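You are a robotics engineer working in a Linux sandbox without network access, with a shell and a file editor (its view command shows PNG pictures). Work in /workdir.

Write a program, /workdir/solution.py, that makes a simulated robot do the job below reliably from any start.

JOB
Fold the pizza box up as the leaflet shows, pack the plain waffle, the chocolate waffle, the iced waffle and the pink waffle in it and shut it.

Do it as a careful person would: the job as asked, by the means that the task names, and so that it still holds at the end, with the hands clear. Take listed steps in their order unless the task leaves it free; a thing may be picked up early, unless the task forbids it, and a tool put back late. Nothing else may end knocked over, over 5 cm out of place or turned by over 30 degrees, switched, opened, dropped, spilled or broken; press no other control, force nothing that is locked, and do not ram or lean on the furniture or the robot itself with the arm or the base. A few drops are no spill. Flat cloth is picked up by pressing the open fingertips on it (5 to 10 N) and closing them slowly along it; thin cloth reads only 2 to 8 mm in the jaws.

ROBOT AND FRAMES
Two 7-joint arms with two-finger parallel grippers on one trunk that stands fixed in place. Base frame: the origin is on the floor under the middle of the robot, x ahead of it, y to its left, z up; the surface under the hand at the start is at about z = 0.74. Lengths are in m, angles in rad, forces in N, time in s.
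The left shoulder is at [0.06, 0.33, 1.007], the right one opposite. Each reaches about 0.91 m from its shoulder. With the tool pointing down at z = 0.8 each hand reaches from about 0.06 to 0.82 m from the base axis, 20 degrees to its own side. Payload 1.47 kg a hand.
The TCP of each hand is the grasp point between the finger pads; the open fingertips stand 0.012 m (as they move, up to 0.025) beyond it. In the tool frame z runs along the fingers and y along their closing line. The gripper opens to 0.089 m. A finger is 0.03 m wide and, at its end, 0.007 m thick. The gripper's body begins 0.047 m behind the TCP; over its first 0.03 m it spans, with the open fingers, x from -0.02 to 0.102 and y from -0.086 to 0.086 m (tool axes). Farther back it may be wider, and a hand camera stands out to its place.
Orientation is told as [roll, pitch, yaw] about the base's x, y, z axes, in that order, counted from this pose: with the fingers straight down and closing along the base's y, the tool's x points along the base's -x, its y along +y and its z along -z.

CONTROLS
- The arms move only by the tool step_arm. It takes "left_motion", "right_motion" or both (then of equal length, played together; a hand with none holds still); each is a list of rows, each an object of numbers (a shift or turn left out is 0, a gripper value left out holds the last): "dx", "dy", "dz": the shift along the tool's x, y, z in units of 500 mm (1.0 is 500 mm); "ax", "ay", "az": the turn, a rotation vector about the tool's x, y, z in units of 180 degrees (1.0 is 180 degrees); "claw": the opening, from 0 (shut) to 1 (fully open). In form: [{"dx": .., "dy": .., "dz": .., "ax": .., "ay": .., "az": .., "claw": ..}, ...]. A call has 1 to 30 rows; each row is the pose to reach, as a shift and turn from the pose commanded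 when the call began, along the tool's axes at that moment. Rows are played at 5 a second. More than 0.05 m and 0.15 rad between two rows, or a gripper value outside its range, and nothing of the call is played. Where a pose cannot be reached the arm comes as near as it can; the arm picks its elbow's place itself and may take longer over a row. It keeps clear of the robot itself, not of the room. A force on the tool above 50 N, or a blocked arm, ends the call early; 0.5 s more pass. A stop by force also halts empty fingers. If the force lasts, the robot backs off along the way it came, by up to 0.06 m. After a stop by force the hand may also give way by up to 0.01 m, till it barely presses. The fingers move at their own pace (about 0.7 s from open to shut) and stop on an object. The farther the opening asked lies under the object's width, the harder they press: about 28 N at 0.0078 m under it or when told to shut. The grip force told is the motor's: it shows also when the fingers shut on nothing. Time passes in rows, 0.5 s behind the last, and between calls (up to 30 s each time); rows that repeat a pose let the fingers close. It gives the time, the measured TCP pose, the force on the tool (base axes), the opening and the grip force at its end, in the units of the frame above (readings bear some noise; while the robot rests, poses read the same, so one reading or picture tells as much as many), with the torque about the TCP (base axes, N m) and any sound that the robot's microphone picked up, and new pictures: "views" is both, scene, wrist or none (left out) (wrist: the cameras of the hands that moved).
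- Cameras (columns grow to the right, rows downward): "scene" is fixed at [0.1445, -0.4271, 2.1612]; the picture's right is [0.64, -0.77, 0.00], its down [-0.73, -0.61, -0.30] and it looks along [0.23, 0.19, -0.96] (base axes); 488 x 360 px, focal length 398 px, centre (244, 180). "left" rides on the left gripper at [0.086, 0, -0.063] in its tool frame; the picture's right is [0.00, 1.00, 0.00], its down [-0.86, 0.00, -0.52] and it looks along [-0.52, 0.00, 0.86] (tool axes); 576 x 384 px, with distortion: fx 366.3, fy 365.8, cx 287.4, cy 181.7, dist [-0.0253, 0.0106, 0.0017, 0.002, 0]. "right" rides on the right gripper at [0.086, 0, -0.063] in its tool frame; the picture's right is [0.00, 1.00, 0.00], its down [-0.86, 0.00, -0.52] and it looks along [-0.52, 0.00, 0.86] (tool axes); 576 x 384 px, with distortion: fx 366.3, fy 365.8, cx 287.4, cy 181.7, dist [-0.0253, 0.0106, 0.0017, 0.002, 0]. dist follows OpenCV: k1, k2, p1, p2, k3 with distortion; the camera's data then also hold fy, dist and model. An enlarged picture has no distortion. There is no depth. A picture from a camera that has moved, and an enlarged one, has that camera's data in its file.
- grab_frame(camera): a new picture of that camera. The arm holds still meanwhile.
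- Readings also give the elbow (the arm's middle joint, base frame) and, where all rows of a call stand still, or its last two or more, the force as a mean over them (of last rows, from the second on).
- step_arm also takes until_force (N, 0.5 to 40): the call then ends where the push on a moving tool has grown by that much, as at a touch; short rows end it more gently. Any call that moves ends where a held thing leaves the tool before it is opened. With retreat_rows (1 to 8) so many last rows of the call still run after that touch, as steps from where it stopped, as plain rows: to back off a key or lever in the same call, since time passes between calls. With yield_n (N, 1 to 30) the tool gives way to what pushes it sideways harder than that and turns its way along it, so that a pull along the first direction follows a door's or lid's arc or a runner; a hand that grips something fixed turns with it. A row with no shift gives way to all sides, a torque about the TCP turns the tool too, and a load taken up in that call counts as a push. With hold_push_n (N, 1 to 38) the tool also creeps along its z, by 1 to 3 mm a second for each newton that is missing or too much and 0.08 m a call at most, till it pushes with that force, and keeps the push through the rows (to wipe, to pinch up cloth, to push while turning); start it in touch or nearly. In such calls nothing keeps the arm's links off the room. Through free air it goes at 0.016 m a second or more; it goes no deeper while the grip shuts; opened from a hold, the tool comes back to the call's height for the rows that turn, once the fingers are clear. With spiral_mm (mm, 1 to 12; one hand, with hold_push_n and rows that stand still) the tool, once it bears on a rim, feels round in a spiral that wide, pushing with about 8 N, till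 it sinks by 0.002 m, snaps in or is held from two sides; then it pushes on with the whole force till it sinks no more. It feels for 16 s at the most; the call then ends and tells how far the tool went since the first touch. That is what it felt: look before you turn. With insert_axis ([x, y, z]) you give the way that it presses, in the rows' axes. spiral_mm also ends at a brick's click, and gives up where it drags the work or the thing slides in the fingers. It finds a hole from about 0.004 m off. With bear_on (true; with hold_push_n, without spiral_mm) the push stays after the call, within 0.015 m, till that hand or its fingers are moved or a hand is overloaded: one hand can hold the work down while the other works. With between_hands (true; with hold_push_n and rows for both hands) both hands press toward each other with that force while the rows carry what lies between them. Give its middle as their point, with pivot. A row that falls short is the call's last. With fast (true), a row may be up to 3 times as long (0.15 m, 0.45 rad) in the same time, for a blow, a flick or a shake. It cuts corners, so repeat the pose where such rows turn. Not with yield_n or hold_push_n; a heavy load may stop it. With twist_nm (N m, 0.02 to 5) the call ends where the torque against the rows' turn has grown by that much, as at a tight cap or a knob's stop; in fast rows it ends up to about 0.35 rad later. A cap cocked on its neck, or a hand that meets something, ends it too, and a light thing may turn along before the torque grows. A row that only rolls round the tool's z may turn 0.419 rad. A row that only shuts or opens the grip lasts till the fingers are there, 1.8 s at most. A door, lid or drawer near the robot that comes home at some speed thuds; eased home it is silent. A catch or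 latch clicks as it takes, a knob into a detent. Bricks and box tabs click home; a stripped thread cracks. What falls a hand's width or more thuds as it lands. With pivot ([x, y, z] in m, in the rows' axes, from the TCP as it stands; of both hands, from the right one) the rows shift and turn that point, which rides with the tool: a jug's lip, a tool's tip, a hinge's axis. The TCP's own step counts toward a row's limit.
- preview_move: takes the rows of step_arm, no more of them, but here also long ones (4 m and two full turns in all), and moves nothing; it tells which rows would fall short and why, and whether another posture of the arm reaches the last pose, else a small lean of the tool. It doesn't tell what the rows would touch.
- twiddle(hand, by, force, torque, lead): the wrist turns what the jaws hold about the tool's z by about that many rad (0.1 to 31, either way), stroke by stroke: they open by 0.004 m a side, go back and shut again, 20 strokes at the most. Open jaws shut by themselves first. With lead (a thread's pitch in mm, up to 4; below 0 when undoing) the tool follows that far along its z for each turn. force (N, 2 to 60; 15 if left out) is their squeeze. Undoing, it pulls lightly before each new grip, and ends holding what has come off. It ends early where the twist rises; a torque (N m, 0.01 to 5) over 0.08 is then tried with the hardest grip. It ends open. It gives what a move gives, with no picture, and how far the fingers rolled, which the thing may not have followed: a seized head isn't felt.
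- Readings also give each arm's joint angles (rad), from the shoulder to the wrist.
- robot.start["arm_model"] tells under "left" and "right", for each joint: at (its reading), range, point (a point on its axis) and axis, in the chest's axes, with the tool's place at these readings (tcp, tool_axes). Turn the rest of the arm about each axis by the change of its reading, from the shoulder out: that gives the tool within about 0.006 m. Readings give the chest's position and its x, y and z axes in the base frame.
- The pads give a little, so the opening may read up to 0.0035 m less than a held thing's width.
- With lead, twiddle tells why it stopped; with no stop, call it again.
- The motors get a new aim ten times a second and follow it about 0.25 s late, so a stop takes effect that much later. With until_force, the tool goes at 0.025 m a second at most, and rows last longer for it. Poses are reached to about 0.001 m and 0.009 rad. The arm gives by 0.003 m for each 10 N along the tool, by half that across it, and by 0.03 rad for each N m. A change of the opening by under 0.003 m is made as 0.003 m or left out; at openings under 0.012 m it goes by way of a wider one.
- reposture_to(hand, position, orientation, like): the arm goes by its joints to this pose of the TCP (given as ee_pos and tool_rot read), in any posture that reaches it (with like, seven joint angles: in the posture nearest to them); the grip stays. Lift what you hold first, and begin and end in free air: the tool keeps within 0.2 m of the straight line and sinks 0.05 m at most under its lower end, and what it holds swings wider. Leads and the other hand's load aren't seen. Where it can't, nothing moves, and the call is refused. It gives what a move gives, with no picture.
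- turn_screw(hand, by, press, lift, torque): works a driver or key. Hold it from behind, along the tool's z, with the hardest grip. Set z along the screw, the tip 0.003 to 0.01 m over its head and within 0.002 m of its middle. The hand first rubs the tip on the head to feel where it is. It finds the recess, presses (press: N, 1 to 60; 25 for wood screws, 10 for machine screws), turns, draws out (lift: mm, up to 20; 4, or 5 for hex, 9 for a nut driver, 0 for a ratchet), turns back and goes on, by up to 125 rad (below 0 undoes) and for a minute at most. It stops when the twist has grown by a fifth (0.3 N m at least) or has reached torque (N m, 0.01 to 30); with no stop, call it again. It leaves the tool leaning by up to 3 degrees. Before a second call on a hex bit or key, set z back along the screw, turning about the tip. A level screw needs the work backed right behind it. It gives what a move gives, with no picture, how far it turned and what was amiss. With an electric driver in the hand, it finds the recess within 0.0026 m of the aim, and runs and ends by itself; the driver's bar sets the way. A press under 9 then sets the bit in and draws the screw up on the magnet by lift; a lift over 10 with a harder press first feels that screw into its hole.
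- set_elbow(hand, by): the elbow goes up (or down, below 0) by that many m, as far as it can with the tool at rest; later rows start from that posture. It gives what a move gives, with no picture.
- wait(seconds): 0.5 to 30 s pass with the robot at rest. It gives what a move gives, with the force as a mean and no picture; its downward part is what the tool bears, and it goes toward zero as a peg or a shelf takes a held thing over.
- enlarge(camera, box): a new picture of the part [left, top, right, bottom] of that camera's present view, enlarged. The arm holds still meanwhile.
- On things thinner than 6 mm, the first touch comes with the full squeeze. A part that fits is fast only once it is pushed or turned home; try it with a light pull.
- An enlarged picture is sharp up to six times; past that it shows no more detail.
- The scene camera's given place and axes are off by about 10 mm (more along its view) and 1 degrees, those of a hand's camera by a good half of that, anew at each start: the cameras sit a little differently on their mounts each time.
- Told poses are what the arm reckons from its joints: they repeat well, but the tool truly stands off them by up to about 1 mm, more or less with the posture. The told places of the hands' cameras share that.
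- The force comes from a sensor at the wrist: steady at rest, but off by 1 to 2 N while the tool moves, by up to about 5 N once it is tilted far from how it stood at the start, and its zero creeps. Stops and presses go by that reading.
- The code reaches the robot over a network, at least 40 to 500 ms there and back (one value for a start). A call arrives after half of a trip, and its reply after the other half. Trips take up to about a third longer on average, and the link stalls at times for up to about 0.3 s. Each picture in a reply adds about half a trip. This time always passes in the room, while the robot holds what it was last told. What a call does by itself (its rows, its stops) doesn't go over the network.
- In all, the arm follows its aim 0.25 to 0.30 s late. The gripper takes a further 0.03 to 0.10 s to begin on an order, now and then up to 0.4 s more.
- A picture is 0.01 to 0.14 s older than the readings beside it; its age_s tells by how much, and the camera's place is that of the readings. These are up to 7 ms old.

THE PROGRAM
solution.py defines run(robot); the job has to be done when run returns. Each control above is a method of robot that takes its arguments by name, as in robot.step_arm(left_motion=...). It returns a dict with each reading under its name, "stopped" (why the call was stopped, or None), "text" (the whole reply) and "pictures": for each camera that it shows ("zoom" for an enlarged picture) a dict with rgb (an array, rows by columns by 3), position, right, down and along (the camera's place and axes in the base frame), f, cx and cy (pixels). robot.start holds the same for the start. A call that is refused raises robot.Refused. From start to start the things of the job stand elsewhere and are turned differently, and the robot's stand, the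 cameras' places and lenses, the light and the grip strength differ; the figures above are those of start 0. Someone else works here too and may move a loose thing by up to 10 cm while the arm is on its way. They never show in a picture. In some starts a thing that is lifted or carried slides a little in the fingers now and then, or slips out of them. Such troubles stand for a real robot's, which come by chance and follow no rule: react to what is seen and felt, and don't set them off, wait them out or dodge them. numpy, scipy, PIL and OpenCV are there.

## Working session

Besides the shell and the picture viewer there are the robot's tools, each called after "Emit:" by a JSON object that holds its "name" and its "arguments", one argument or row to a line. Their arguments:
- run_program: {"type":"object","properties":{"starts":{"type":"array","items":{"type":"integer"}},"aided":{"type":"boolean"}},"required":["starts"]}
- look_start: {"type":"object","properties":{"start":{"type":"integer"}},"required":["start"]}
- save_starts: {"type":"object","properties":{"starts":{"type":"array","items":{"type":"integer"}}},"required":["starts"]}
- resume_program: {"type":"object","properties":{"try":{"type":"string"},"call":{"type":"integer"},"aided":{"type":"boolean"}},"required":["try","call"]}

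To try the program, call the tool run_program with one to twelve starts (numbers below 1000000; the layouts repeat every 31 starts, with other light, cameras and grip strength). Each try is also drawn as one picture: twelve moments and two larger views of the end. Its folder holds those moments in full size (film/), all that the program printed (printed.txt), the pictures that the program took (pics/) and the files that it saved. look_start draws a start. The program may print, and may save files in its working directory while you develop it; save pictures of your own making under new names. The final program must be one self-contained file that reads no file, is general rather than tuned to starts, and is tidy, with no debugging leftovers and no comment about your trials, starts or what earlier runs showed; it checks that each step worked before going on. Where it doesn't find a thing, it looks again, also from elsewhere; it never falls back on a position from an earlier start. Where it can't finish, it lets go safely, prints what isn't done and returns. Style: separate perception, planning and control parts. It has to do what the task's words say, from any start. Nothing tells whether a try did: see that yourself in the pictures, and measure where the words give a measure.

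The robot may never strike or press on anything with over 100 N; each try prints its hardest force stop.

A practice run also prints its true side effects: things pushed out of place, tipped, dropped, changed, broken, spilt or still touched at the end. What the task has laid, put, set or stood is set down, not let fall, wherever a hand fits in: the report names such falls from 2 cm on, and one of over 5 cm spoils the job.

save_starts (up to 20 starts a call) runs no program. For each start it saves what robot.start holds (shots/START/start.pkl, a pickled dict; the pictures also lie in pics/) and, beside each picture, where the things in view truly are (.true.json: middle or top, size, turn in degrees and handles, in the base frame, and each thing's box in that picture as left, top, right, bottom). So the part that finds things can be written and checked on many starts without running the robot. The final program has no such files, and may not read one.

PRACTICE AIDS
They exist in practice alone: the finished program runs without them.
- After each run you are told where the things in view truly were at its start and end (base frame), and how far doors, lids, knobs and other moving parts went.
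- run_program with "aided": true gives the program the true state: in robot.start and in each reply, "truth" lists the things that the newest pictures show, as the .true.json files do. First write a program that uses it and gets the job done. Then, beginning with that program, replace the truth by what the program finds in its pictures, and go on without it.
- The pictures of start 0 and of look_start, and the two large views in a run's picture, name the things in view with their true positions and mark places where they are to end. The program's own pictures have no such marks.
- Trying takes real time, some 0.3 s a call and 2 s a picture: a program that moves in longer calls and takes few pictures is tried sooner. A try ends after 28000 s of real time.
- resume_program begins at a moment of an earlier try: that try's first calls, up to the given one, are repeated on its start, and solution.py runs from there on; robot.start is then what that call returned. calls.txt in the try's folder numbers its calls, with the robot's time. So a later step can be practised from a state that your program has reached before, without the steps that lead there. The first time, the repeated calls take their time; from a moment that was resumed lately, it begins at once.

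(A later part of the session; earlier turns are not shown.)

```bash
cd /workdir && wc -l src/*.py && ls runs | tail -15 && grep -n -i "stop\|slide\|hold" runs/107_start1210/log.txt | cut -c1-200 | head -80
```

```text
   186 src/a_geometry.py
   105 src/b_model.py
   502 src/c_perception.py
   701 src/d_planning.py
   251 src/e_control.py
   485 src/f_job.py
    29 src/t_survey.py
   114 src/x_debug.py
  2373 total
104_start1207
105_start1207
106_start1207
107_start1210
107_start1212
107_start1215
107_start1217
107_start1223
107_start1225
107_start1229
107_start1231
107_start1232
107_start1233
107_start1234
107_start1237
6:  slide [ 471.7 -236.1   13.7] [ 385.  -240.    13.7] press
8:   #42 note: stopped in row 5 (right hand): the held thing left the tool; the commanded pose is now the measured one
21:  slide [ 388.4 -237.5   11.6] [ 529. -240.    7.] pinch far
23:  slide [ 529.9 -239.9    7.1] [ 529. -260.    7.] pinch far
25:  slide [ 529.9 -260.6    7.2] [ 529. -240.    7.] pinch far
27:  slide [ 530.  -240.2    7.1] [ 529. -260.    7.] pinch far
29:  slide [ 530.4 -260.9    7.1] [ 529. -240.    7.] pinch far
31:  slide [ 530.5 -240.8    7.2] [ 529. -260.    7.] pinch far
37:   #136 note: stopped in row 7 (right hand): the force on the tool passed its limit at 50 N (the readings are from after the stop); the commanded pose is now the measured one
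38:!! trying again: a move was stopped in row 7 (right hand): the force on the tool passed its limit at 50 N (the readings are from after the stop); the commanded pose is now the measured one
40:  slide [ 530.1 -260.1    7.1] [ 529. -240.    7.] pinch far
42:  slide [ 530.1 -240.2    7.3] [ 529. -260.    7.] pinch far
44:  slide [ 530.3 -260.4    7.3] [ 529. -240.    7.] pinch far
46:  slide [ 529.9 -240.2    7.4] [ 529. -260.    7.] pinch far
48:  slide [ 530.2 -261.     7.4] [ 529. -240.    7.] pinch far
50:  slide [ 529.7 -240.4    7.4] [ 529. -260.    7.] pinch far
56:   #212 note: stopped in row 8 (right hand): the force on the tool passed its limit at 50 N (the readings are from after the stop); the commanded pose is now the measured one
57:!! trying again: a move was stopped in row 8 (right hand): the force on the tool passed its limit at 50 N (the readings are from after the stop); the commanded pose is now the measured one
59:  slide [ 530.6 -260.4    7. ] [ 497. -420.   28.] pinch far
61:  slide [ 497.8 -419.7   28. ] [ 529. -240.    7.] pinch far
67:   #248 note: stopped in row 7 (right hand): the force on the tool passed its limit at 50 N (the readings are from after the stop); the commanded pose is now the measured one
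68:!! trying again: a move was stopped in row 7 (right hand): the force on the tool passed its limit at 50 N (the readings are from after the stop); the commanded pose is now the measured one
70:  slide [ 530.2 -240.4    7. ] [ 529. -260.    7.] pinch far
72:  slide [ 529.3 -259.7    6.7] [ 529. -240.    7.] pinch far
78:   #284 note: stopped in row 7 (right hand): the force on the tool passed its limit at 50 N (the readings are from after the stop); the commanded pose is now the measured one
79:!! trying again: a move was stopped in row 7 (right hand): the force on the tool passed its limit at 50 N (the readings are from after the stop); the commanded pose is now the measured one
81:  slide [ 529.3 -240.2    6.7] [ 497. -420.   28.] pinch far
83:  slide [ 497.8 -418.8   27.7] [ 529. -240.    7.] pinch far
89:   #320 note: stopped in row 8 (right hand): the force on the tool passed its limit at 50 N (the readings are from after the stop); the commanded pose is now the measured one
90:!! trying again: a move was stopped in row 8 (right hand): the force on the tool passed its limit at 50 N (the readings are from after the stop); the commanded pose is now the measured one
103:  slide [ 530.5 -239.6    7. ] [ 497. -240.    0.] pinch near
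112:  slide [ 495.8 -238.     0.1] [ 449. -280.   21.] pinch near
146:  slide [ 449.1 -282.9   21. ] [ 353. -160.   21.] pinch far
172:  slide [ 355.2 -161.4   20.9] [353. -80.  35.] pinch far
185:  slide [355.1 -79.6  35.1] [ 385. -120.    7.] pinch far
```

```bash
cd /workdir && sed -n 1,104p runs/107_start1210/log.txt | cut -c1-220
```

```text
   #19 note: left hand out of reach, approached as far as the arm can: row 13 (row 13: the arm is stretched; short by 0.018 m and 0.0 rad)
   #20 note: left hand out of reach, approached as far as the arm can: row 4 (row 4: the arm is stretched; short by 0.019 m and 0.0 rad)
   #24 jump
  #33 fit scene+right [ 471.7 -236.1   13.7] agr 0.84 err [-0.3 -0.  -0.3]
== 0 call 33 t=55 
  slide [ 471.7 -236.1   13.7] [ 385.  -240.    13.7] press
  #38 press right 20 -> 20.4 dz -0.8 [-2.6 -1.8 22.6]
   #42 note: stopped in row 5 (right hand): the held thing left the tool; the commanded pose is now the measured one
  #46 fit right [ 388.1 -237.3   11.8] agr 0.86 err [ 0.1 -0.3 -0.2]
  #48 fit right [ 388.3 -237.3   11.7] agr 0.74 err [ 0.2 -0.4 -0.3]
  #52 press left 28 -> 26.8 dz 0.4 [-0.6  1.  27.6]
  #53 fit right [ 388.4 -237.2   11.7] agr 0.65 err [ 0.3 -0.3 -0.3]
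  play far side form 0 margin [16.4]
    #56 [20.  0.  4.] [18. -0.  4.] [-13.   0.  28.] [-0.3  0.3  0.3] 
    edge -0.8
    #57 [19.  0.  9.] [17. -1.  9.] [-12.  -1.  26.] [-0.3  0.3  0.3] fS=46
    #61 [ 8. -0. 25.] [ 8. -1. 22.] [-5. -1. 26.] [-0.3  0.3  0.3] fS=161 fF=-79 fB=-79
  #66 fit right [ 388.4 -237.5   11.6] agr 0.61 err [ 0.3 -0.5 -0.4]
  took far side True | fF=-39 fB=-39
== 1 call 66 t=137 fF=-39 fB=-39
  slide [ 388.4 -237.5   11.6] [ 529. -240.    7.] pinch far
  #76 fit right [ 529.9 -239.9    7.1] agr 0.83 err [-0.1  0.1  0.1]
  slide [ 529.9 -239.9    7.1] [ 529. -260.    7.] pinch far
  #86 fit right [ 529.9 -260.6    7.2] agr 0.77 err [-0.1 -0.6  0.2]
  slide [ 529.9 -260.6    7.2] [ 529. -240.    7.] pinch far
  #96 fit right [ 530.  -240.2    7.1] agr 0.79 err [-0.  -0.2  0.1]
  slide [ 530.  -240.2    7.1] [ 529. -260.    7.] pinch far
  #106 fit right [ 530.4 -260.9    7.1] agr 0.79 err [ 0.3 -1.   0.1]
  slide [ 530.4 -260.9    7.1] [ 529. -240.    7.] pinch far
  #116 fit right [ 530.5 -240.8    7.2] agr 0.78 err [ 0.4 -0.8  0.2]
  slide [ 530.5 -240.8    7.2] [ 529. -260.    7.] pinch far
  #126 fit right [ 530.3 -259.5    7.2] agr 0.77 err [ 0.3 -0.5  0.2]
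  #128 fit right [ 530.2 -259.5    7.2] agr 0.70 err [ 0.1 -0.6  0.2]
  #132 press left 28 -> 28.7 dz 0.5 [ 0.5 -0.5 29.3]
  #133 fit right [ 530.3 -259.7    7.1] agr 0.62 err [ 0.2 -0.7  0.1]
  play near side form 0 margin [0.6]
   #136 note: stopped in row 7 (right hand): the force on the tool passed its limit at 50 N (the readings are from after the stop); the commanded pose is now the measured one
!! trying again: a move was stopped in row 7 (right hand): the force on the tool passed its limit at 50 N (the readings are from after the stop); the commanded pose is now the measured one
  #142 fit right [ 530.1 -260.1    7.1] agr 0.78 err [-0.  -1.1  0.1]
  slide [ 530.1 -260.1    7.1] [ 529. -240.    7.] pinch far
  #152 fit right [ 530.1 -240.2    7.3] agr 0.78 err [ 0.  -0.2  0.3]
  slide [ 530.1 -240.2    7.3] [ 529. -260.    7.] pinch far
  #162 fit right [ 530.3 -260.4    7.3] agr 0.76 err [ 0.1 -1.4  0.3]
  slide [ 530.3 -260.4    7.3] [ 529. -240.    7.] pinch far
  #172 fit right [ 529.9 -240.2    7.4] agr 0.78 err [-0.1 -0.2  0.4]
  slide [ 529.9 -240.2    7.4] [ 529. -260.    7.] pinch far
  #182 fit right [ 530.2 -261.     7.4] agr 0.77 err [0.2 0.  0.4]
  slide [ 530.2 -261.     7.4] [ 529. -240.    7.] pinch far
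  #192 fit right [ 529.7 -240.4    7.4] agr 0.77 err [-0.3 -0.3  0.4]
  slide [ 529.7 -240.4    7.4] [ 529. -260.    7.] pinch far
  #202 fit right [ 530.7 -260.7    7.1] agr 0.81 err [ 0.6 -0.8  0.1]
  #204 fit right [ 530.5 -260.8    7.1] agr 0.69 err [ 0.4 -0.8  0.1]
  #208 press left 28 -> 28.3 dz 0.5 [ 0.4 -0.3 29.1]
  #209 fit right [ 530.5 -260.6    7.1] agr 0.61 err [ 0.5 -0.7  0.1]
  play near side form 0 margin [0.6]
   #212 note: stopped in row 8 (right hand): the force on the tool passed its limit at 50 N (the readings are from after the stop); the commanded pose is now the measured one
!! trying again: a move was stopped in row 8 (right hand): the force on the tool passed its limit at 50 N (the readings are from after the stop); the commanded pose is now the measured one
  #218 fit right [ 530.6 -260.4    7. ] agr 0.78 err [ 0.5 -0.4  0. ]
  slide [ 530.6 -260.4    7. ] [ 497. -420.   28.] pinch far
  #228 fit right [ 497.8 -419.7   28. ] agr 0.79 err [-0.5 -0.6  0. ]
  slide [ 497.8 -419.7   28. ] [ 529. -240.    7.] pinch far
  #238 fit right [ 529.8 -240.     7. ] agr 0.79 err [-0.3 -0.9  0. ]
  #240 fit right [ 529.9 -240.     7. ] agr 0.68 err [-0.3 -1.   0. ]
  #244 press left 28 -> 26.6 dz 0.4 [-0.8  1.8 30.4]
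  #245 fit right [ 530.  -240.2    7. ] agr 0.60 err [ 0.  -0.2  0. ]
  play near side form 0 margin [1.8]
   #248 note: stopped in row 7 (right hand): the force on the tool passed its limit at 50 N (the readings are from after the stop); the commanded pose is now the measured one
!! trying again: a move was stopped in row 7 (right hand): the force on the tool passed its limit at 50 N (the readings are from after the stop); the commanded pose is now the measured one
  #254 fit right [ 530.2 -240.4    7. ] agr 0.82 err [ 0.1 -0.4 -0. ]
  slide [ 530.2 -240.4    7. ] [ 529. -260.    7.] pinch far
  #264 fit right [ 529.3 -259.7    6.7] agr 0.78 err [ 0.2 -0.7 -0.3]
  slide [ 529.3 -259.7    6.7] [ 529. -240.    7.] pinch far
  #274 fit right [ 528.7 -240.     6.8] agr 0.83 err [-0.4 -0.9 -0.2]
  #276 fit right [ 529.  -239.8    6.8] agr 0.69 err [-0.1 -0.8 -0.2]
  #280 press left 28 -> 26.0 dz 0.6 [ 0.  -0.3 28.3]
  #281 fit right [ 529.2 -240.5    6.8] agr 0.61 err [-0.  -1.5 -0.2]
  play near side form 0 margin [1.8]
   #284 note: stopped in row 7 (right hand): the force on the tool passed its limit at 50 N (the readings are from after the stop); the commanded pose is now the measured one
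!! trying again: a move was stopped in row 7 (right hand): the force on the tool passed its limit at 50 N (the readings are from after the stop); the commanded pose is now the measured one
  #290 fit right [ 529.3 -240.2    6.7] agr 0.82 err [ 0.2 -1.3 -0.3]
  slide [ 529.3 -240.2    6.7] [ 497. -420.   28.] pinch far
  #300 fit right [ 497.8 -418.8   27.7] agr 0.77 err [-0.6 -0.6 -0.3]
  slide [ 497.8 -418.8   27.7] [ 529. -240.    7.] pinch far
  #310 fit right [ 530.5 -239.7    6.8] agr 0.79 err [ 0.4 -0.8 -0.2]
  #312 fit right [ 530.5 -239.8    6.8] agr 0.67 err [ 0.4 -0.8 -0.2]
  #316 press left 28 -> 29.2 dz 0.5 [ 0.8 -0.4 29.1]
  #317 fit right [ 530.5 -239.8    6.8] agr 0.63 err [ 0.4 -0.8 -0.2]
  play near side form 0 margin [-2.2]
   #320 note: stopped in row 8 (right hand): the force on the tool passed its limit at 50 N (the readings are from after the stop); the commanded pose is now the measured one
!! trying again: a move was stopped in row 8 (right hand): the force on the tool passed its limit at 50 N (the readings are from after the stop); the commanded pose is now the measured one
  #326 fit right [ 530.2 -240.     6.9] agr 0.82 err [ 0.  -1.  -0.1]
  #328 fit right [ 530.3 -239.6    6.9] agr 0.70 err [ 0.2 -0.7 -0.1]
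  #332 press left 28 -> 29.5 dz 0.6 [ 0.9 -1.  29.1]
  #333 fit right [ 530.4 -239.6    6.9] agr 0.61 err [ 0.3 -0.7 -0.1]
  play near side form 0 margin [-2.2]
    #336 [-20.   0.   4.] [-22.  -2.  11.] [11. -1. 26.] [-0.3  0.7  0.1] fF=-39 fB=-39
    edge 0.6
    #337 [-19.   0.   9.] [-17.  -0.   8.] [11. -1. 26.] [-0.3  0.7  0.1] nS=45 fF=-39 fB=-39
    #341 [-8. -0. 25.] [-9. -1. 23.] [ 6. -1. 29.] [-0.3  0.7  0.1] nS=161 fF=-39 nF=-79 fB=-39 nB=-79
  #346 fit right [ 530.5 -239.6    7. ] agr 0.57 err [ 0.4 -0.7 -0. ]
  took near side True | fF=-39 nF=-39 fB=-39 nB=-39
== 2 call 346 t=771 fF=-39 nF=-39 fB=-39 nB=-39
  slide [ 530.5 -239.6    7. ] [ 497. -240.    0.] pinch near
  #356 fit right [ 496.  -239.9    0.2] agr 0.72 err [ 0.  -0.9  0.2]
```

```bash
cd /workdir && cat src/a_geometry.py src/b_model.py
```

```text
"""Folds the pizza box as its leaflet shows, packs the four waffles in it and shuts it.

Lengths are in mm and angles in degrees, except where the robot itself is addressed.
The box's frame lies on the table under the middle of its base: v points to the front wall,
u across it (away from the robot). The parts: geometry, model, perception, planning, control, job.
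"""
import itertools
import re
from collections import Counter
from contextlib import suppress
from copy import copy
from dataclasses import dataclass, field, replace
from functools import cache

import cv2
import numpy as np
from scipy import ndimage
from scipy.spatial.transform import Rotation

# ======================================================================== geometry

U, V, UP = np.eye(3)
ZERO = np.zeros(3)
TABLE_Z = 740.0
HANDS = ("left", "right")
OTHER = {"left": "right", "right": "left"}
SIDE = {"left": 1, "right": -1}
FULL_GAP = 88.8
FINGERS_DOWN = np.diag([-1.0, 1.0, -1.0])


class Trouble(Exception):
    """A step did not go as it should."""


class Shortfall(Trouble):
    """An arm could not reach its aim, though nothing stopped it."""


def vec(*values):
    return np.array(values, float)


def unit(vector):
    return np.asarray(vector, float) / np.linalg.norm(vector)


def heading(angle):
    """The plane unit vector at that angle."""
    return vec(np.cos(np.radians(angle)), np.sin(np.radians(angle)))


def angle_of(vector):
    return np.degrees(np.arctan2(vector[1], vector[0]))


def wrap(angle, period=360.0):
    return (angle + period / 2) % period - period / 2


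def turn_by(rotation_vector):
    return Rotation.from_rotvec(rotation_vector, degrees=True).as_matrix()


def turn_of(matrix):
    return Rotation.from_matrix(matrix).as_rotvec(degrees=True)


def tool_axes(along, camera_side):
    """Axes of a tool whose fingers point `along` and whose camera stands out to `camera_side`."""
    z = unit(along)
    x = unit(camera_side - z * (camera_side @ z))
    return np.column_stack([x, np.cross(z, x), z])


def leaning(lean, toward, camera_side):
    """Axes of a downward tool whose body leans by `lean` to the level direction `toward`."""
    return tool_axes(-UP - np.tan(np.radians(lean)) * toward, camera_side)


def fingertip(gap):
    """How far the fingertips stand beyond the tool's centre point at that opening."""
    return np.sqrt(55.0 ** 2 - (gap / 2 - 9.0) ** 2) - 29.3


@dataclass(frozen=True)
class Way:
    """A hand's aim: the tool's point `tip` (tool axes) is at `point` and bears `force` (N) there."""
    point: np.ndarray
    axes: np.ndarray
    tip: np.ndarray = field(default_factory=ZERO.copy)
    gap: float = 0.0
    force: np.ndarray = field(default_factory=ZERO.copy)

    @property
    def tcp(self):
        return self.point - self.axes @ self.tip

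    def but(self, **changes):
        return replace(self, **changes)

    def shifted(self, shift):
        return self.but(point=self.point + shift)

    def lifted(self, height):
        """The same way, higher up and bearing nothing."""
        return self.but(point=self.point + UP * height, force=ZERO)

    def about(self, tip):
        """The same pose, told for another point of the tool."""
        return self.but(point=self.point + self.axes @ (tip - self.tip), tip=tip)

    def toward(self, goal, share):
        """The way that lies that share of the distance to the goal."""
        here = self.about(goal.tip)
        return Way(here.point + (goal.point - here.point) * share,
                   here.axes @ turn_by(turn_of(here.axes.T @ goal.axes) * share), goal.tip,
                   here.gap + (goal.gap - here.gap) * share, here.force + (goal.force - here.force) * share)


@dataclass(frozen=True)
class Frame:
    """A place and a turn on the table."""
    x: float
    y: float
    turn: float

    @property
    def origin(self):
        return vec(self.x, self.y, TABLE_Z)

    @property
    def axes(self):
        cos, sin = heading(self.turn)
        return np.array([[cos, -sin, 0], [sin, cos, 0], [0, 0, 1]])

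    def outer(self, points):
        return points @ self.axes.T + self.origin

    def inner(self, points):
        return (points - self.origin) @ self.axes

    def carry(self, way):
        """The same way, told in the robot's frame."""
        return way.but(point=self.outer(way.point), axes=self.axes @ way.axes, force=self.axes @ way.force)

    def place(self, inner):
        """A frame that is given within this one, told in the robot's frame."""
        return Frame(*self.outer(vec(inner.x, inner.y, 0))[:2], self.turn + inner.turn)

    def within(self, outer):
        """This frame, told within another."""
        return Frame(*outer.inner(self.origin)[:2], self.turn - outer.turn)

    def toward(self, goal, share):
        return Frame(self.x + (goal.x - self.x) * share, self.y + (goal.y - self.y) * share,
                     self.turn + wrap(goal.turn - self.turn) * share)

    def apart(self, other):
        """The distance and the angle between two frames."""
        return np.hypot(self.x - other.x, self.y - other.y), abs(wrap(self.turn - other.turn))


@dataclass(frozen=True)
class Tilt:
    """A turn about a point, which takes a level thing to where it leans."""
    pivot: np.ndarray
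    turn: np.ndarray

    @property
    def angle(self):
        return np.linalg.norm(turn_of(self.turn))

    def outer(self, points):
        return (points - self.pivot) @ self.turn.T + self.pivot

    def inner(self, points):
        return (points - self.pivot) @ self.turn + self.pivot

    def carry(self, way):
        return way.but(point=self.outer(way.point), axes=self.turn @ way.axes)


LEVEL = Tilt(ZERO, np.eye(3))


# =========================================================================== model

# The blank, as it lies flat: creases and cut edges.
CARD = 3.0
HALF_WIDTH, HALF_LENGTH, WALL = 101.5, 106.6, 48.2
EAR_CREASE = 103.0
WALL_TOP, INNER_WALL = 6.7, 46.3
LID_HALF_WIDTH, LID_LENGTH, WING, FLAP = 97.2, 202.8, 39.7, 39.0
INNER_CREASE = HALF_LENGTH + WALL + WALL_TOP
LID_CREASE = -HALF_LENGTH - WALL
FLAP_CREASE = LID_CREASE - LID_LENGTH

# A waffle has three by five pockets; a topping leaves one end row bare. Its frame has u across it and v along it.
WAFFLES = ("plain", "chocolate", "iced", "pink")
WAFFLE_WIDTH, WAFFLE_LENGTH, WAFFLE_HEIGHT = 52.0, 78.0, 19.0
POCKET_PITCH = vec(16.0, 14.8)
BOARD_WIDTH, BOARD_LENGTH, BOARD_HEIGHT = 185.0, 270.0, 8.0


@dataclass(frozen=True)
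class Panel:
    """A piece of the blank: what it hangs on, a point of that crease, the way out from it, its outline."""
    parent: str
    crease: tuple
    outward: np.ndarray
    outline: list


def _panels():
    """All panels of the blank by name, each after the one that it hangs on."""
    def mirrored(half):
        return half + [(-u, v) for u, v in reversed(half)]

    def strip(half_width, start, end):
        return mirrored([(half_width, start), (half_width, end)])

    inner_end = INNER_CREASE + INNER_WALL
    panels = {
        "base": Panel("", (0, 0), V, strip(HALF_WIDTH, -HALF_LENGTH, HALF_LENGTH)),
        "front wall": Panel("base", (0, HALF_LENGTH), V, strip(HALF_WIDTH, HALF_LENGTH, HALF_LENGTH + WALL)),
        "wall top": Panel("front wall", (0, HALF_LENGTH + WALL), V, strip(99, HALF_LENGTH + WALL, INNER_CREASE)),
        "inner wall": Panel("wall top", (0, INNER_CREASE), V, mirrored(
            [(99, INNER_CREASE), (96, inner_end), (73, inner_end), (70, inner_end + 3), (41, inner_end + 3),
             (38, inner_end)])),
        "back wall": Panel("base", (0, -HALF_LENGTH), -V, strip(HALF_WIDTH, LID_CREASE, -HALF_LENGTH)),
        "lid": Panel("back wall", (0, LID_CREASE), -V, strip(LID_HALF_WIDTH, FLAP_CREASE, LID_CREASE)),
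        "flap": Panel("lid", (0, FLAP_CREASE), -V, mirrored([(92, FLAP_CREASE), (80, FLAP_CREASE - FLAP)])),
    }
    rim = HALF_WIDTH + WALL
    for name, s in (("far", 1), ("near", -1)):
        def sided(outline):
            return [(s * u, v) for u, v in outline]

        panels[name + " side"] = Panel("base", (s * HALF_WIDTH, 0), s * U, sided(
            [(HALF_WIDTH, -EAR_CREASE), (rim, -EAR_CREASE), (rim, EAR_CREASE), (HALF_WIDTH, EAR_CREASE)]))
        for end, t, tip in ((" front ear", 1, 163.6), (" back ear", -1, 159.0)):
            panels[name + end] = Panel(name + " side", (0, t * EAR_CREASE), t * V, sided(
                [(103, t * EAR_CREASE), (148, t * EAR_CREASE), (148, t * (tip - 20)), (138, t * tip), (103, t * tip)]))
        panels[name + " wing"] = Panel("lid", (s * LID_HALF_WIDTH, 0), s * U, sided(
            [(LID_HALF_WIDTH, -160), (109, -164.5), (119.5, -175.5), (LID_HALF_WIDTH + WING, -205.5),
             (LID_HALF_WIDTH + WING, -335), (LID_HALF_WIDTH, -350.8)]))
    return panels


PANELS = _panels()


def placements(folds):
    """Each panel's turn and shift from its flat place, for the given crease angles."""
    placed = {"": (np.eye(3), ZERO)}
    for name, panel in PANELS.items():
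        turn, shift = placed[panel.parent]
        if folds.get(name):
            pivot = vec(*panel.crease, CARD / 2)
            own = turn_by(np.cross(panel.outward, UP) * folds[name])
            turn, shift = turn @ own, turn @ (pivot - own @ pivot) + shift
        placed[name] = turn, shift
    return placed


def at_height(outline, height):
    return np.column_stack([np.asarray(outline, float), np.full(len(outline), float(height))])


def rectangle(width, length, middle=0.0):
    return at_height([(a * width / 2, middle + b * length / 2) for a, b in ((1, 1), (-1, 1), (-1, -1), (1, -1))], 0)


def faces(folds):
    """Both faces of every panel, as polygons in the box's frame."""
    placed = placements(folds)
    return [at_height(panel.outline, z) @ placed[name][0].T + placed[name][1]
            for name, panel in PANELS.items() for z in (0, CARD)]


def along_outline(outline, spacing):
    """Points along a polygon, clear of its corners, and the direction at each."""
    points, directions = [], []
    for start, end in zip(np.array(outline, float), np.roll(outline, -1, axis=0)):
        count = int(np.linalg.norm(end - start) // spacing)
        points += [start + (end - start) * (k + 0.5) / count for k in range(count)]
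        directions += [unit(end - start)] * count
    return np.array(points), np.array(directions)
```

```bash
cd /workdir && sed -n 1,360p src/d_planning.py
```

```text
# ======================================================================== planning

SHOULDER = {"left": vec(60, 330, 1007), "right": vec(60, -330, 1007)}
EASY_SPAN = {"left": 445, "right": 275}
BRACING_REACH = 730.0
SIGN = {"near": -1, "far": 1}
LID_REST = 28
TIP, TIP_HALF_WIDTH, TIP_HALF_THICKNESS = 25.3, 15.5, 6.3
TIP_MIDDLE = vec(0, 0, TIP)
EYE = vec(86, 0, -63)
EYE_AXES = np.column_stack([V, unit([-0.856, 0, -0.517]), unit([-0.517, 0, 0.856])])


def hand_parts(gap):
    """The hand as boxes in tool axes: (lowest corner, highest corner)."""
    half, tip = gap / 2, fingertip(gap)
    parts = [((-14, -52 - 0.39 * gap, -70), (14, 52 + 0.39 * gap, tip - 60)),
             ((-38, -52, -160), (38, 52, -47)), ((-57, -16, -120), (-33, 16, -80)),
             ((76, -18, -97), (111, 18, -64)), ((38, -10, -125), (90, 10, -90)), ((-48, -48, -300), (48, 48, -160))]
    for thickness, start, end in ((6.3, 8, 0), (13, 46, 8), (36, 60, 46)):
        parts += [((-15.5, half, tip - start), (15.5, half + thickness, tip - end)),
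                  ((-15.5, -half - thickness, tip - start), (15.5, -half, tip - end))]
    return np.array(parts, float)


def hand_points(way, spacing):
    """Points all over the hand."""
    def cloud(low, high):
        ticks = [np.linspace(a, b, int(np.ceil((b - a) / spacing)) + 1) for a, b in zip(low, high)]
        return np.stack(np.meshgrid(*ticks), -1).reshape(-1, 3)

    return np.concatenate([cloud(*part) for part in hand_parts(way.gap)]) @ way.axes.T + way.tcp


def wrist_span(hand, tcp, along):
    """How far the wrist is from the shoulder."""
    flange = tcp - 247 * along - SHOULDER[hand]
    axial = (flange * along).sum(axis=-1)
    radial = np.sqrt(np.maximum((flange ** 2).sum(axis=-1) - axial ** 2, 0))
    return np.hypot(axial, radial - 76)


def spare_reach(hand, tcp, along, least=215.0):
    """By how much the wrist stays within the span that the arm can give it, and out of the other arm's way."""
    span = wrist_span(hand, tcp, along)
    across = np.linalg.norm((tcp - 247 * along - SHOULDER[OTHER[hand]])[..., :2], axis=-1)
    return np.minimum.reduce([640 - span, span - least, across - 310])


def viewing(eye, target, top, gap=0.0):
    """The way that has the hand's camera at `eye`, looking at `target` with `top` upward in the picture."""
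    along = unit(target - eye)
    down = unit(along * (top @ along) - top)
    return Way(eye, np.column_stack([np.cross(down, along), down, along]) @ EYE_AXES.T, EYE, gap)


def watching(hand, target, top, height=380.0, aside=ZERO, gap=0.0, rolls=(0,)):
    """The hand's camera above `target`, or as nearly so as the arm is at ease, with the first roll that will do."""
    outward = unit((target - SHOULDER[hand]) * (1, 1, 0))
    ways = [viewing(target + aside + UP * height + outward * shift, target, turn_by(-UP * SIDE[hand] * roll) @ top, gap)
            for roll in rolls for shift in sorted(range(-480, 240, 30), key=abs)]
    return max(ways, key=lambda way: min(spare_reach(hand, way.tcp, way.axes[:, 2], EASY_SPAN[hand]), 25))


def resting(hand):
    """Where a hand waits: high over its own side of the table."""
    return watching(hand, vec(500, SIDE[hand] * 440, TABLE_Z), U, 450)


def lean_and_roll(hand, way):
    """The tool's lean (a rotation vector in the upright tool's axes) and its camera's turn from pointing outward."""
    across = np.cross(-UP, way.axes[:, 2])
    sine = np.linalg.norm(across)
    lean = across / max(sine, 1e-9) * np.degrees(np.arctan2(sine, -way.axes[2, 2]))
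    upright = turn_by(-lean) @ way.axes
    return lean @ upright, wrap(angle_of(upright[:, 0]) - angle_of(way.tcp - SHOULDER[hand]))


def raised(way, height):
    """The way, lifted if need be to that height over the table."""
    return way.about(ZERO).lifted(max(0.0, TABLE_Z + height - way.tcp[2]))


def within_reach(hand, way):
    """The way, drawn in toward the shoulder if the arm would be stretched."""
    excess = max(0.0, wrist_span(hand, way.tcp, way.axes[:, 2]) - 622)
    return way.shifted(-1.15 * excess * unit((way.tcp - SHOULDER[hand]) * (1, 1, 0)))


def route(hand, here, goal, height):
    """Up to `height` over the table, across and down, with the wrist rolling the way that its stops allow."""
    start, end = raised(here, height), raised(goal, height)
    (first_lean, first_roll), (last_lean, last_roll) = lean_and_roll(hand, start), lean_and_roll(hand, end)
    roll, lean = last_roll - first_roll, last_lean - first_lean
    count = int(max(abs(roll) / 40, np.linalg.norm(lean) / 15, np.linalg.norm(end.point - start.point) / 130)) + 1
    ways = [start]
    for share in np.arange(1, count + 1) / count:
        way = start.toward(end, share)
        camera_side = vec(*heading(angle_of(way.point - SHOULDER[hand]) + first_roll + roll * share), 0)
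        ways.append(way.but(axes=tool_axes(-UP, camera_side) @ turn_by(first_lean + lean * share)))
    return [within_reach(hand, way) for way in ways] + [goal]


@dataclass(frozen=True)
class Stroke:
    """Ways for one or both hands, played in rows of `step` mm, with that share of the force in the pinning hand.

    What is felt at its end is put to use: `feels_edge` finds where a cut edge really is, `bears_edge` checks that the
    finger still bears it, `feels_card` that the jaws hold the card, and `runs_free` that the left hand isn't held up.
    """
    ways: dict
    step: float
    pinning: float = 1.0
    feels_edge: bool = False
    bears_edge: bool = False
    feels_card: bool = False
    runs_free: bool = False


@dataclass(frozen=True)
class Step:
    """One fold: `worker` plays the strokes while the other hand pins the box down with `grip`.

    A stretched arm can't brace hard, so a grip is best kept within `grip_reach` of its shoulder.
    The result is checked from over the box at `seen_from` along v; without that, the strokes have checked it by feel.
    A step that latches is done only when so many `clicks` have been heard; one that `settles` may be done though
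    broken off. One that `snags` may only look done, and has failed if it has shoved the box along.
    The `mending` strokes finish a step that was left nearly done.
    """
    name: str
    worker: str
    grip: Way
    strokes: list
    result: dict
    seen_from: float = 0.0
    grip_reach: float = np.inf
    clicks: int = 0
    settles: bool = False
    snags: bool = False
    mending: list = None


def pin(hand, u, v, press, lean):
    """The fingertip pressed into the card, with the hand leaning to its own side and so out of the way."""
    toward = V * SIDE[hand]
    if lean > 36:
        return Way(vec(u, v, 0), leaning(lean, toward, -toward), vec(-TIP_HALF_WIDTH, 0, TIP), force=UP * press)
    return Way(vec(u, v, 0), leaning(lean, toward, U), vec(0, -SIDE[hand] * TIP_HALF_THICKNESS, TIP), force=UP * press)


class Hinged:
    """Ways for the narrow side of the right hand's shut fingers at a panel that is hinged on the table."""
    YIELD_MOMENT = 330.0

    def __init__(self, crease, outward, width, camera_side, dodge=0):
        self.crease, self.outward, self.width = vec(*crease, 0), outward, width
        self.axes = turn_by(U * dodge) @ leaning(1, outward, camera_side)
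        self.tip = vec(-(outward @ camera_side) * TIP_HALF_WIDTH, TIP_HALF_THICKNESS * (dodge > 0), TIP)

    def way(self, out, height, outward_force=0.0, upward_force=0.0):
        return Way(self.crease + self.outward * out + UP * height, self.axes, self.tip,
                   force=self.outward * outward_force + UP * upward_force)

    def arc(self, angle, radius, aside, edgewise=0.0, bending=0.0):
        along, across = heading(angle), heading(angle - 90)
        return self.way(*(radius * along + aside * across + (0, CARD / 2)), *(edgewise * along + bending * across))

    def meet(self, press):
        """Firmly down on the table beside the cut edge, so as not to ride up over it, and hard against that edge."""
        edge = self.width
        return [self.way(edge + 6, 0), self.way(edge + 6, 0, 0, 6), self.way(edge, 0, 3, 6),
                self.way(edge, 0, press / 2, 6), self.way(edge, 0, press, 4)]

    def lift(self, press, top):
        """Takes the edge up by friction, far enough for the finger to get under it afterwards."""
        bending = self.YIELD_MOMENT / self.width
        return [self.arc(angle, self.width, 1.2, press, bending * min(angle / 18, 1))
                for angle in (4, 10, 18, 27, 36, top)]

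    def leave(self):
        return self.way(self.width + 6, self.width * 0.71)

    def on_face(self, angle, load):
        radius = self.width * np.interp(angle, (90, 120), (0.68, 0.88))
        moment = load * np.interp(angle, (135, 140, 146, 155), (200, 400, 800, 1100))
        return self.arc(angle, radius, CARD / 2, 0, moment / radius)

    def sweep(self, top):
        """From under the edge over to `top`, well past where the crease is to come to rest."""
        ways, push = [self.way(self.width - 2, 3)], 0.8 * self.YIELD_MOMENT / self.width
        for angle in (30, 45, 60, 75):
            cos, sin = heading(angle)
            ways.append(self.way(self.width * cos + 1.5 * sin, self.width * (sin - 0.3), push))
        return ways + [self.on_face(angle, 1) for angle in (90, 105, 120, 135, 140, 146, 155, top)]

    def retreat(self, top):
        return [self.on_face(angle, 0) for angle in (140, 120, 105, 90) if angle < top] + [self.way(self.width + 6, 30)]


def right_stroke(ways, step, **options):
    return Stroke({"right": ways}, step, **options)


def tipping_up(panel, press, top=45, by_feel=False):
    """The strokes that leave a flat panel's edge standing off the table."""
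    return [right_stroke([panel.way(panel.width + 6, 70), panel.way(panel.width + 6, 5)], 30),
            right_stroke(panel.meet(press), 4, feels_edge=True),
            right_stroke(panel.lift(press, top), 3, bears_edge=by_feel),
            right_stroke([panel.leave()], 5)]


def raise_panel(name, grip, lifted, swept, press, top, rest):
    """Tips a panel up and sweeps it over to `top`, from where it springs back to `rest`."""
    strokes = [*tipping_up(lifted, press),
               right_stroke([swept.way(swept.width + 6, 3)], 30),
               right_stroke(swept.sweep(top), 6),
               right_stroke(swept.retreat(top) + [swept.way(swept.width + 6, 70)], 14)]
    grip_reach = BRACING_REACH if lifted.outward[0] < 0 else np.inf
    return Step(name, "right", grip, strokes, {name: rest}, grip.point[1], grip_reach)


def side_step(which, lean):
    """Stands a side up; the sweep leaves its two ears splayed outward."""
    s = SIGN[which]
    step = raise_panel(which + " side", pin("left", 0, 50, 28, lean), Hinged((s * HALF_WIDTH, 24), s * U, WALL, U),
                       Hinged((s * HALF_WIDTH, -40), s * U, WALL, U, 8), 20, 163, 88)
    return replace(step, result={**step.result, which + " front ear": -41, which + " back ear": -41})


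def wing_step(which, lean):
    """Stands one of the lid's wings up while the lid lies on the table."""
    s = SIGN[which]
    return raise_panel(which + " wing", pin("left", min(s * 25, 0), -220, 27, lean),
                       Hinged((s * LID_HALF_WIDTH, -250), s * U, WING, U),
                       Hinged((s * LID_HALF_WIDTH, -300), s * U, WING, U, 8), 21, 172, 98)


def lid_edge_step(lean):
    """Tips the flap up just enough for a finger to get under the lid; it is folded later, with the wings."""
    flap = Hinged((0, FLAP_CREASE), -V, FLAP, -V)
    strokes = tipping_up(flap, 20, 42, by_feel=True) + [right_stroke([flap.way(FLAP + 6, 70)], 30)]
    return Step("lid's edge", "right", pin("left", 0, -220, 25, lean), strokes, {"flap": 18}, None)


def ear_step(which, end, lean):
    """Swings an ear in round its upright crease, and then sets the side that it hangs on upright again.

    While a front ear passes its tab slot, the finger rubs upward and toward the crease, so that the ear can't dip in.
    """
    s, t = SIGN[which], 1 if end == "front" else -1
    worker = "left" if t > 0 else "right"
    grip = pin("right", 0, -70, 22, 28) if t > 0 else pin("left", 0, 15, 22, 26)
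    axes = leaning(lean, unit([-1, t, 0]), U)
    finger = np.array([(x, y, z) for x in (-15.5, 15.5) for y, z in ((-8, 0), (8, 0), (-8, -30), (8, -30))]) @ axes.T

    def pushing(angle, clear=0):
        cos, sin = heading(angle)
        along, normal = vec(-s * sin, t * cos, 0), vec(s * cos, t * sin, 0)
        weights = np.exp(-(finger @ normal) / 4)
        radius = np.interp(angle, (60, 75, 90, 105, 126, 147), (50, 41, 27, 17, 30, 38)) if t > 0 else 38
        height = np.interp(angle, (45, 105, 147), (16, 28, 24)) if t > 0 else 22
        contact = vec(s * 103, t * EAR_CREASE, height) + radius * along + (CARD / 2 + clear) * normal
        return Way(contact - weights @ finger / weights.sum() * (1, 1, 0), axes, TIP_MIDDLE)

    def stroke(ways, step):
        return Stroke({worker: ways}, step)

    start = pushing(-45, 14)
    back = [pushing(angle) for angle in (141, 114, 87, 60)]
    strokes = [stroke([start.lifted(50), start], 30),
               stroke([pushing(angle) for angle in (*range(-45, 91, 15), 105, 126, 147, 168, 168)], 8),
               stroke(back + [back[-1].lifted(50)], 15)]
    if t > 0:
        nudge = Way(vec(s * (HALF_WIDTH - 3 + TIP_HALF_WIDTH), 70, 31), axes, TIP_MIDDLE)
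        beside = nudge.shifted(s * U * 28)
        strokes += [stroke([beside.lifted(40), beside], 30), stroke([nudge, nudge], 6),
                    stroke([beside, beside.lifted(40)], 30)]
    name = f"{which} {end} ear"
    return Step(name, worker, grip, strokes, {name: 90}, 30 if t > 0 else 15, snags=True)


def front_point(wall, top, inner, radius, aside):
    """(v, z) of a point on the inner wall, `radius` from its crease, for those three crease angles."""
    angle = wall + top + inner
    crease = vec(HALF_LENGTH, CARD / 2) + WALL * heading(wall) + WALL_TOP * heading(wall + top)
    return crease + radius * heading(angle) + aside * heading(angle - 90)


def front_step():
    """Stands the front wall up, rolls its inner wall over the ears and presses the tabs into their slots."""
    grip = pin("right", 0, -70, 31, 36)

    def finger(place, edge, force=(0, 0), lean=1):
        return Way(vec(0, *place), leaning(lean, V, -V), vec(edge * TIP_HALF_WIDTH, 0, TIP), force=vec(0, *force))

    def stroke(ways, step, **options):
        return Stroke({"left": ways}, step, **options)

    def lifting(angle):
        top = min(angle / 2, 14 - max(angle - 28, 0) * 0.15)
        force = 18 * heading(angle) + 6.6 * min(angle / 30, 1) * heading(angle - 90)
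        return finger(front_point(0, top, angle - top, INNER_WALL, 1.2), 1, force)

    def under(wall, top, inner):
        place = front_point(wall, top, inner, INNER_WALL, 1.5) - 10 * heading(max(wall + top + inner, 72))
        return finger(place, 1, (2.5, -1.5), 20)

    def on(wall, top, inner, radius, press, lean, edge, direction):
        return finger(front_point(wall, top, inner, radius, 1.5), edge, press * heading(direction), lean)

    def on_top(height, press=0):
        return finger((101, height), 0, (0, press), 0)

    edge = INNER_CREASE + INNER_WALL
    return Step("front wall", "left", grip, [
        stroke([finger((edge + 6, 70), 1), finger((edge + 6, 5), 1)], 30),
        stroke([finger((edge + 6, 0), 1), finger((edge + 6, 0), 1, (0, 6)), finger((edge, 0), 1, (3, 6)),
                finger((edge, 0), 1, (9, 6)), finger((edge, 0), 1, (18, 4))], 4, feels_edge=True),
        stroke([lifting(angle) for angle in (4, 10, 18, 28, 38, 48, 57)], 3),
        stroke([finger((edge, 36), 1), finger((edge + 6, 20), 1, lean=8), finger((edge + 6, 7), 1, lean=8)], 8),
        stroke([finger((edge - 4, 7), 1, lean=8), under(4, 4, 26), under(8, 5, 31), under(18, 7, 36),
                under(30, 7, 38)], 5),
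        stroke([on(48, 8, 38, 36, 2.5, 25, 1, 10), on(70, 8, 38, 36, 2.5, 25, 1, 20),
                on(91, 9, 38, 36, 3.5, 25, 1, 30)], 7),
        stroke([on(91, 14, 49, 5.5, 14, 25, -1, 64), on(91, 20, 44, 5.5, 22, 25, -1, 65)], 3),
        stroke([on(91, 35, 36, 5.5, 20, 25, -1, 72), on(91, 50, 34, 5.5, 16, 22, -1, 85),
                on(91, 70, 33, 6, 14, 18, -1, 90), on(91, 88, 33, 7, 13, 14, -1, 90)], 2),
        stroke([on(91, 95, 40, 13, 11, 8, -1, 100), on(91, 98, 50, 22, 9, 2, -1, 118),
                on(91, 98, 58, 32, 6, -3, -1, 135), finger((80, 5), -1, (-6, 1), -5)], 3),
        stroke([finger((v, 5.5), -1, (-press, -0.25 * press), -5)
                for v, press in ((82, 12), (84, 17), (88, 21), (93, 22), (97, 22))], 1.2, pinning=0.78),
        stroke([finger((95, 5.5), -1, lean=-5), finger((90, 15), -1, lean=0), finger((90, 60), -1, lean=0),
                on_top(60)], 10),
        stroke([on_top(51.5), on_top(51.5, 32)], 3),
        stroke([on_top(52), on_top(75)], 10)], {"front wall": 90, "wall top": 90, "inner wall": 90}, -70, clicks=2)


def lid_point(wall, lid, radius, aside):
    """A point on the lid's middle line, `radius` from its crease, for those two crease angles."""
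    crease = vec(-HALF_LENGTH, CARD / 2) + WALL * heading(180 - wall)
    return vec(0, *(crease + radius * heading(180 - wall - lid) + aside * heading(270 - wall - lid)))


def on_flap(wall, lid, gap=0.0, back=0.0, pull=0.0, lean=None):
    """The jaws round the flap, which serves as the lid's handle."""
    axes = leaning(-20 + 0.68 * (wall + lid) if lean is None else lean, V, U)
    force = vec(0, *(-pull * heading(180 - wall - lid)))
    return Way(lid_point(wall, lid, LID_LENGTH, 0), axes, vec(0, 0, 34 + back), gap, force)


def back_wall_step(lean):
    """Stands the back wall up by the lid's edge. Then lays the lid down for the wings, folding the flap on the way."""
    def level(wall, lid, **options):
        return on_flap(wall, lid, lean=np.interp(wall + lid, (0, 97), (-lean, 38)), **options)

    def scooping(out, height):
        return Way(vec(0, FLAP_CREASE - out, height), leaning(-lean, V, U), vec(0, 12, fingertip(24)), 24)

    return Step("back wall", "right", pin("left", 0, 15, 18, 26), [
        right_stroke([scooping(52, 60), scooping(52, 20)], 30),
```

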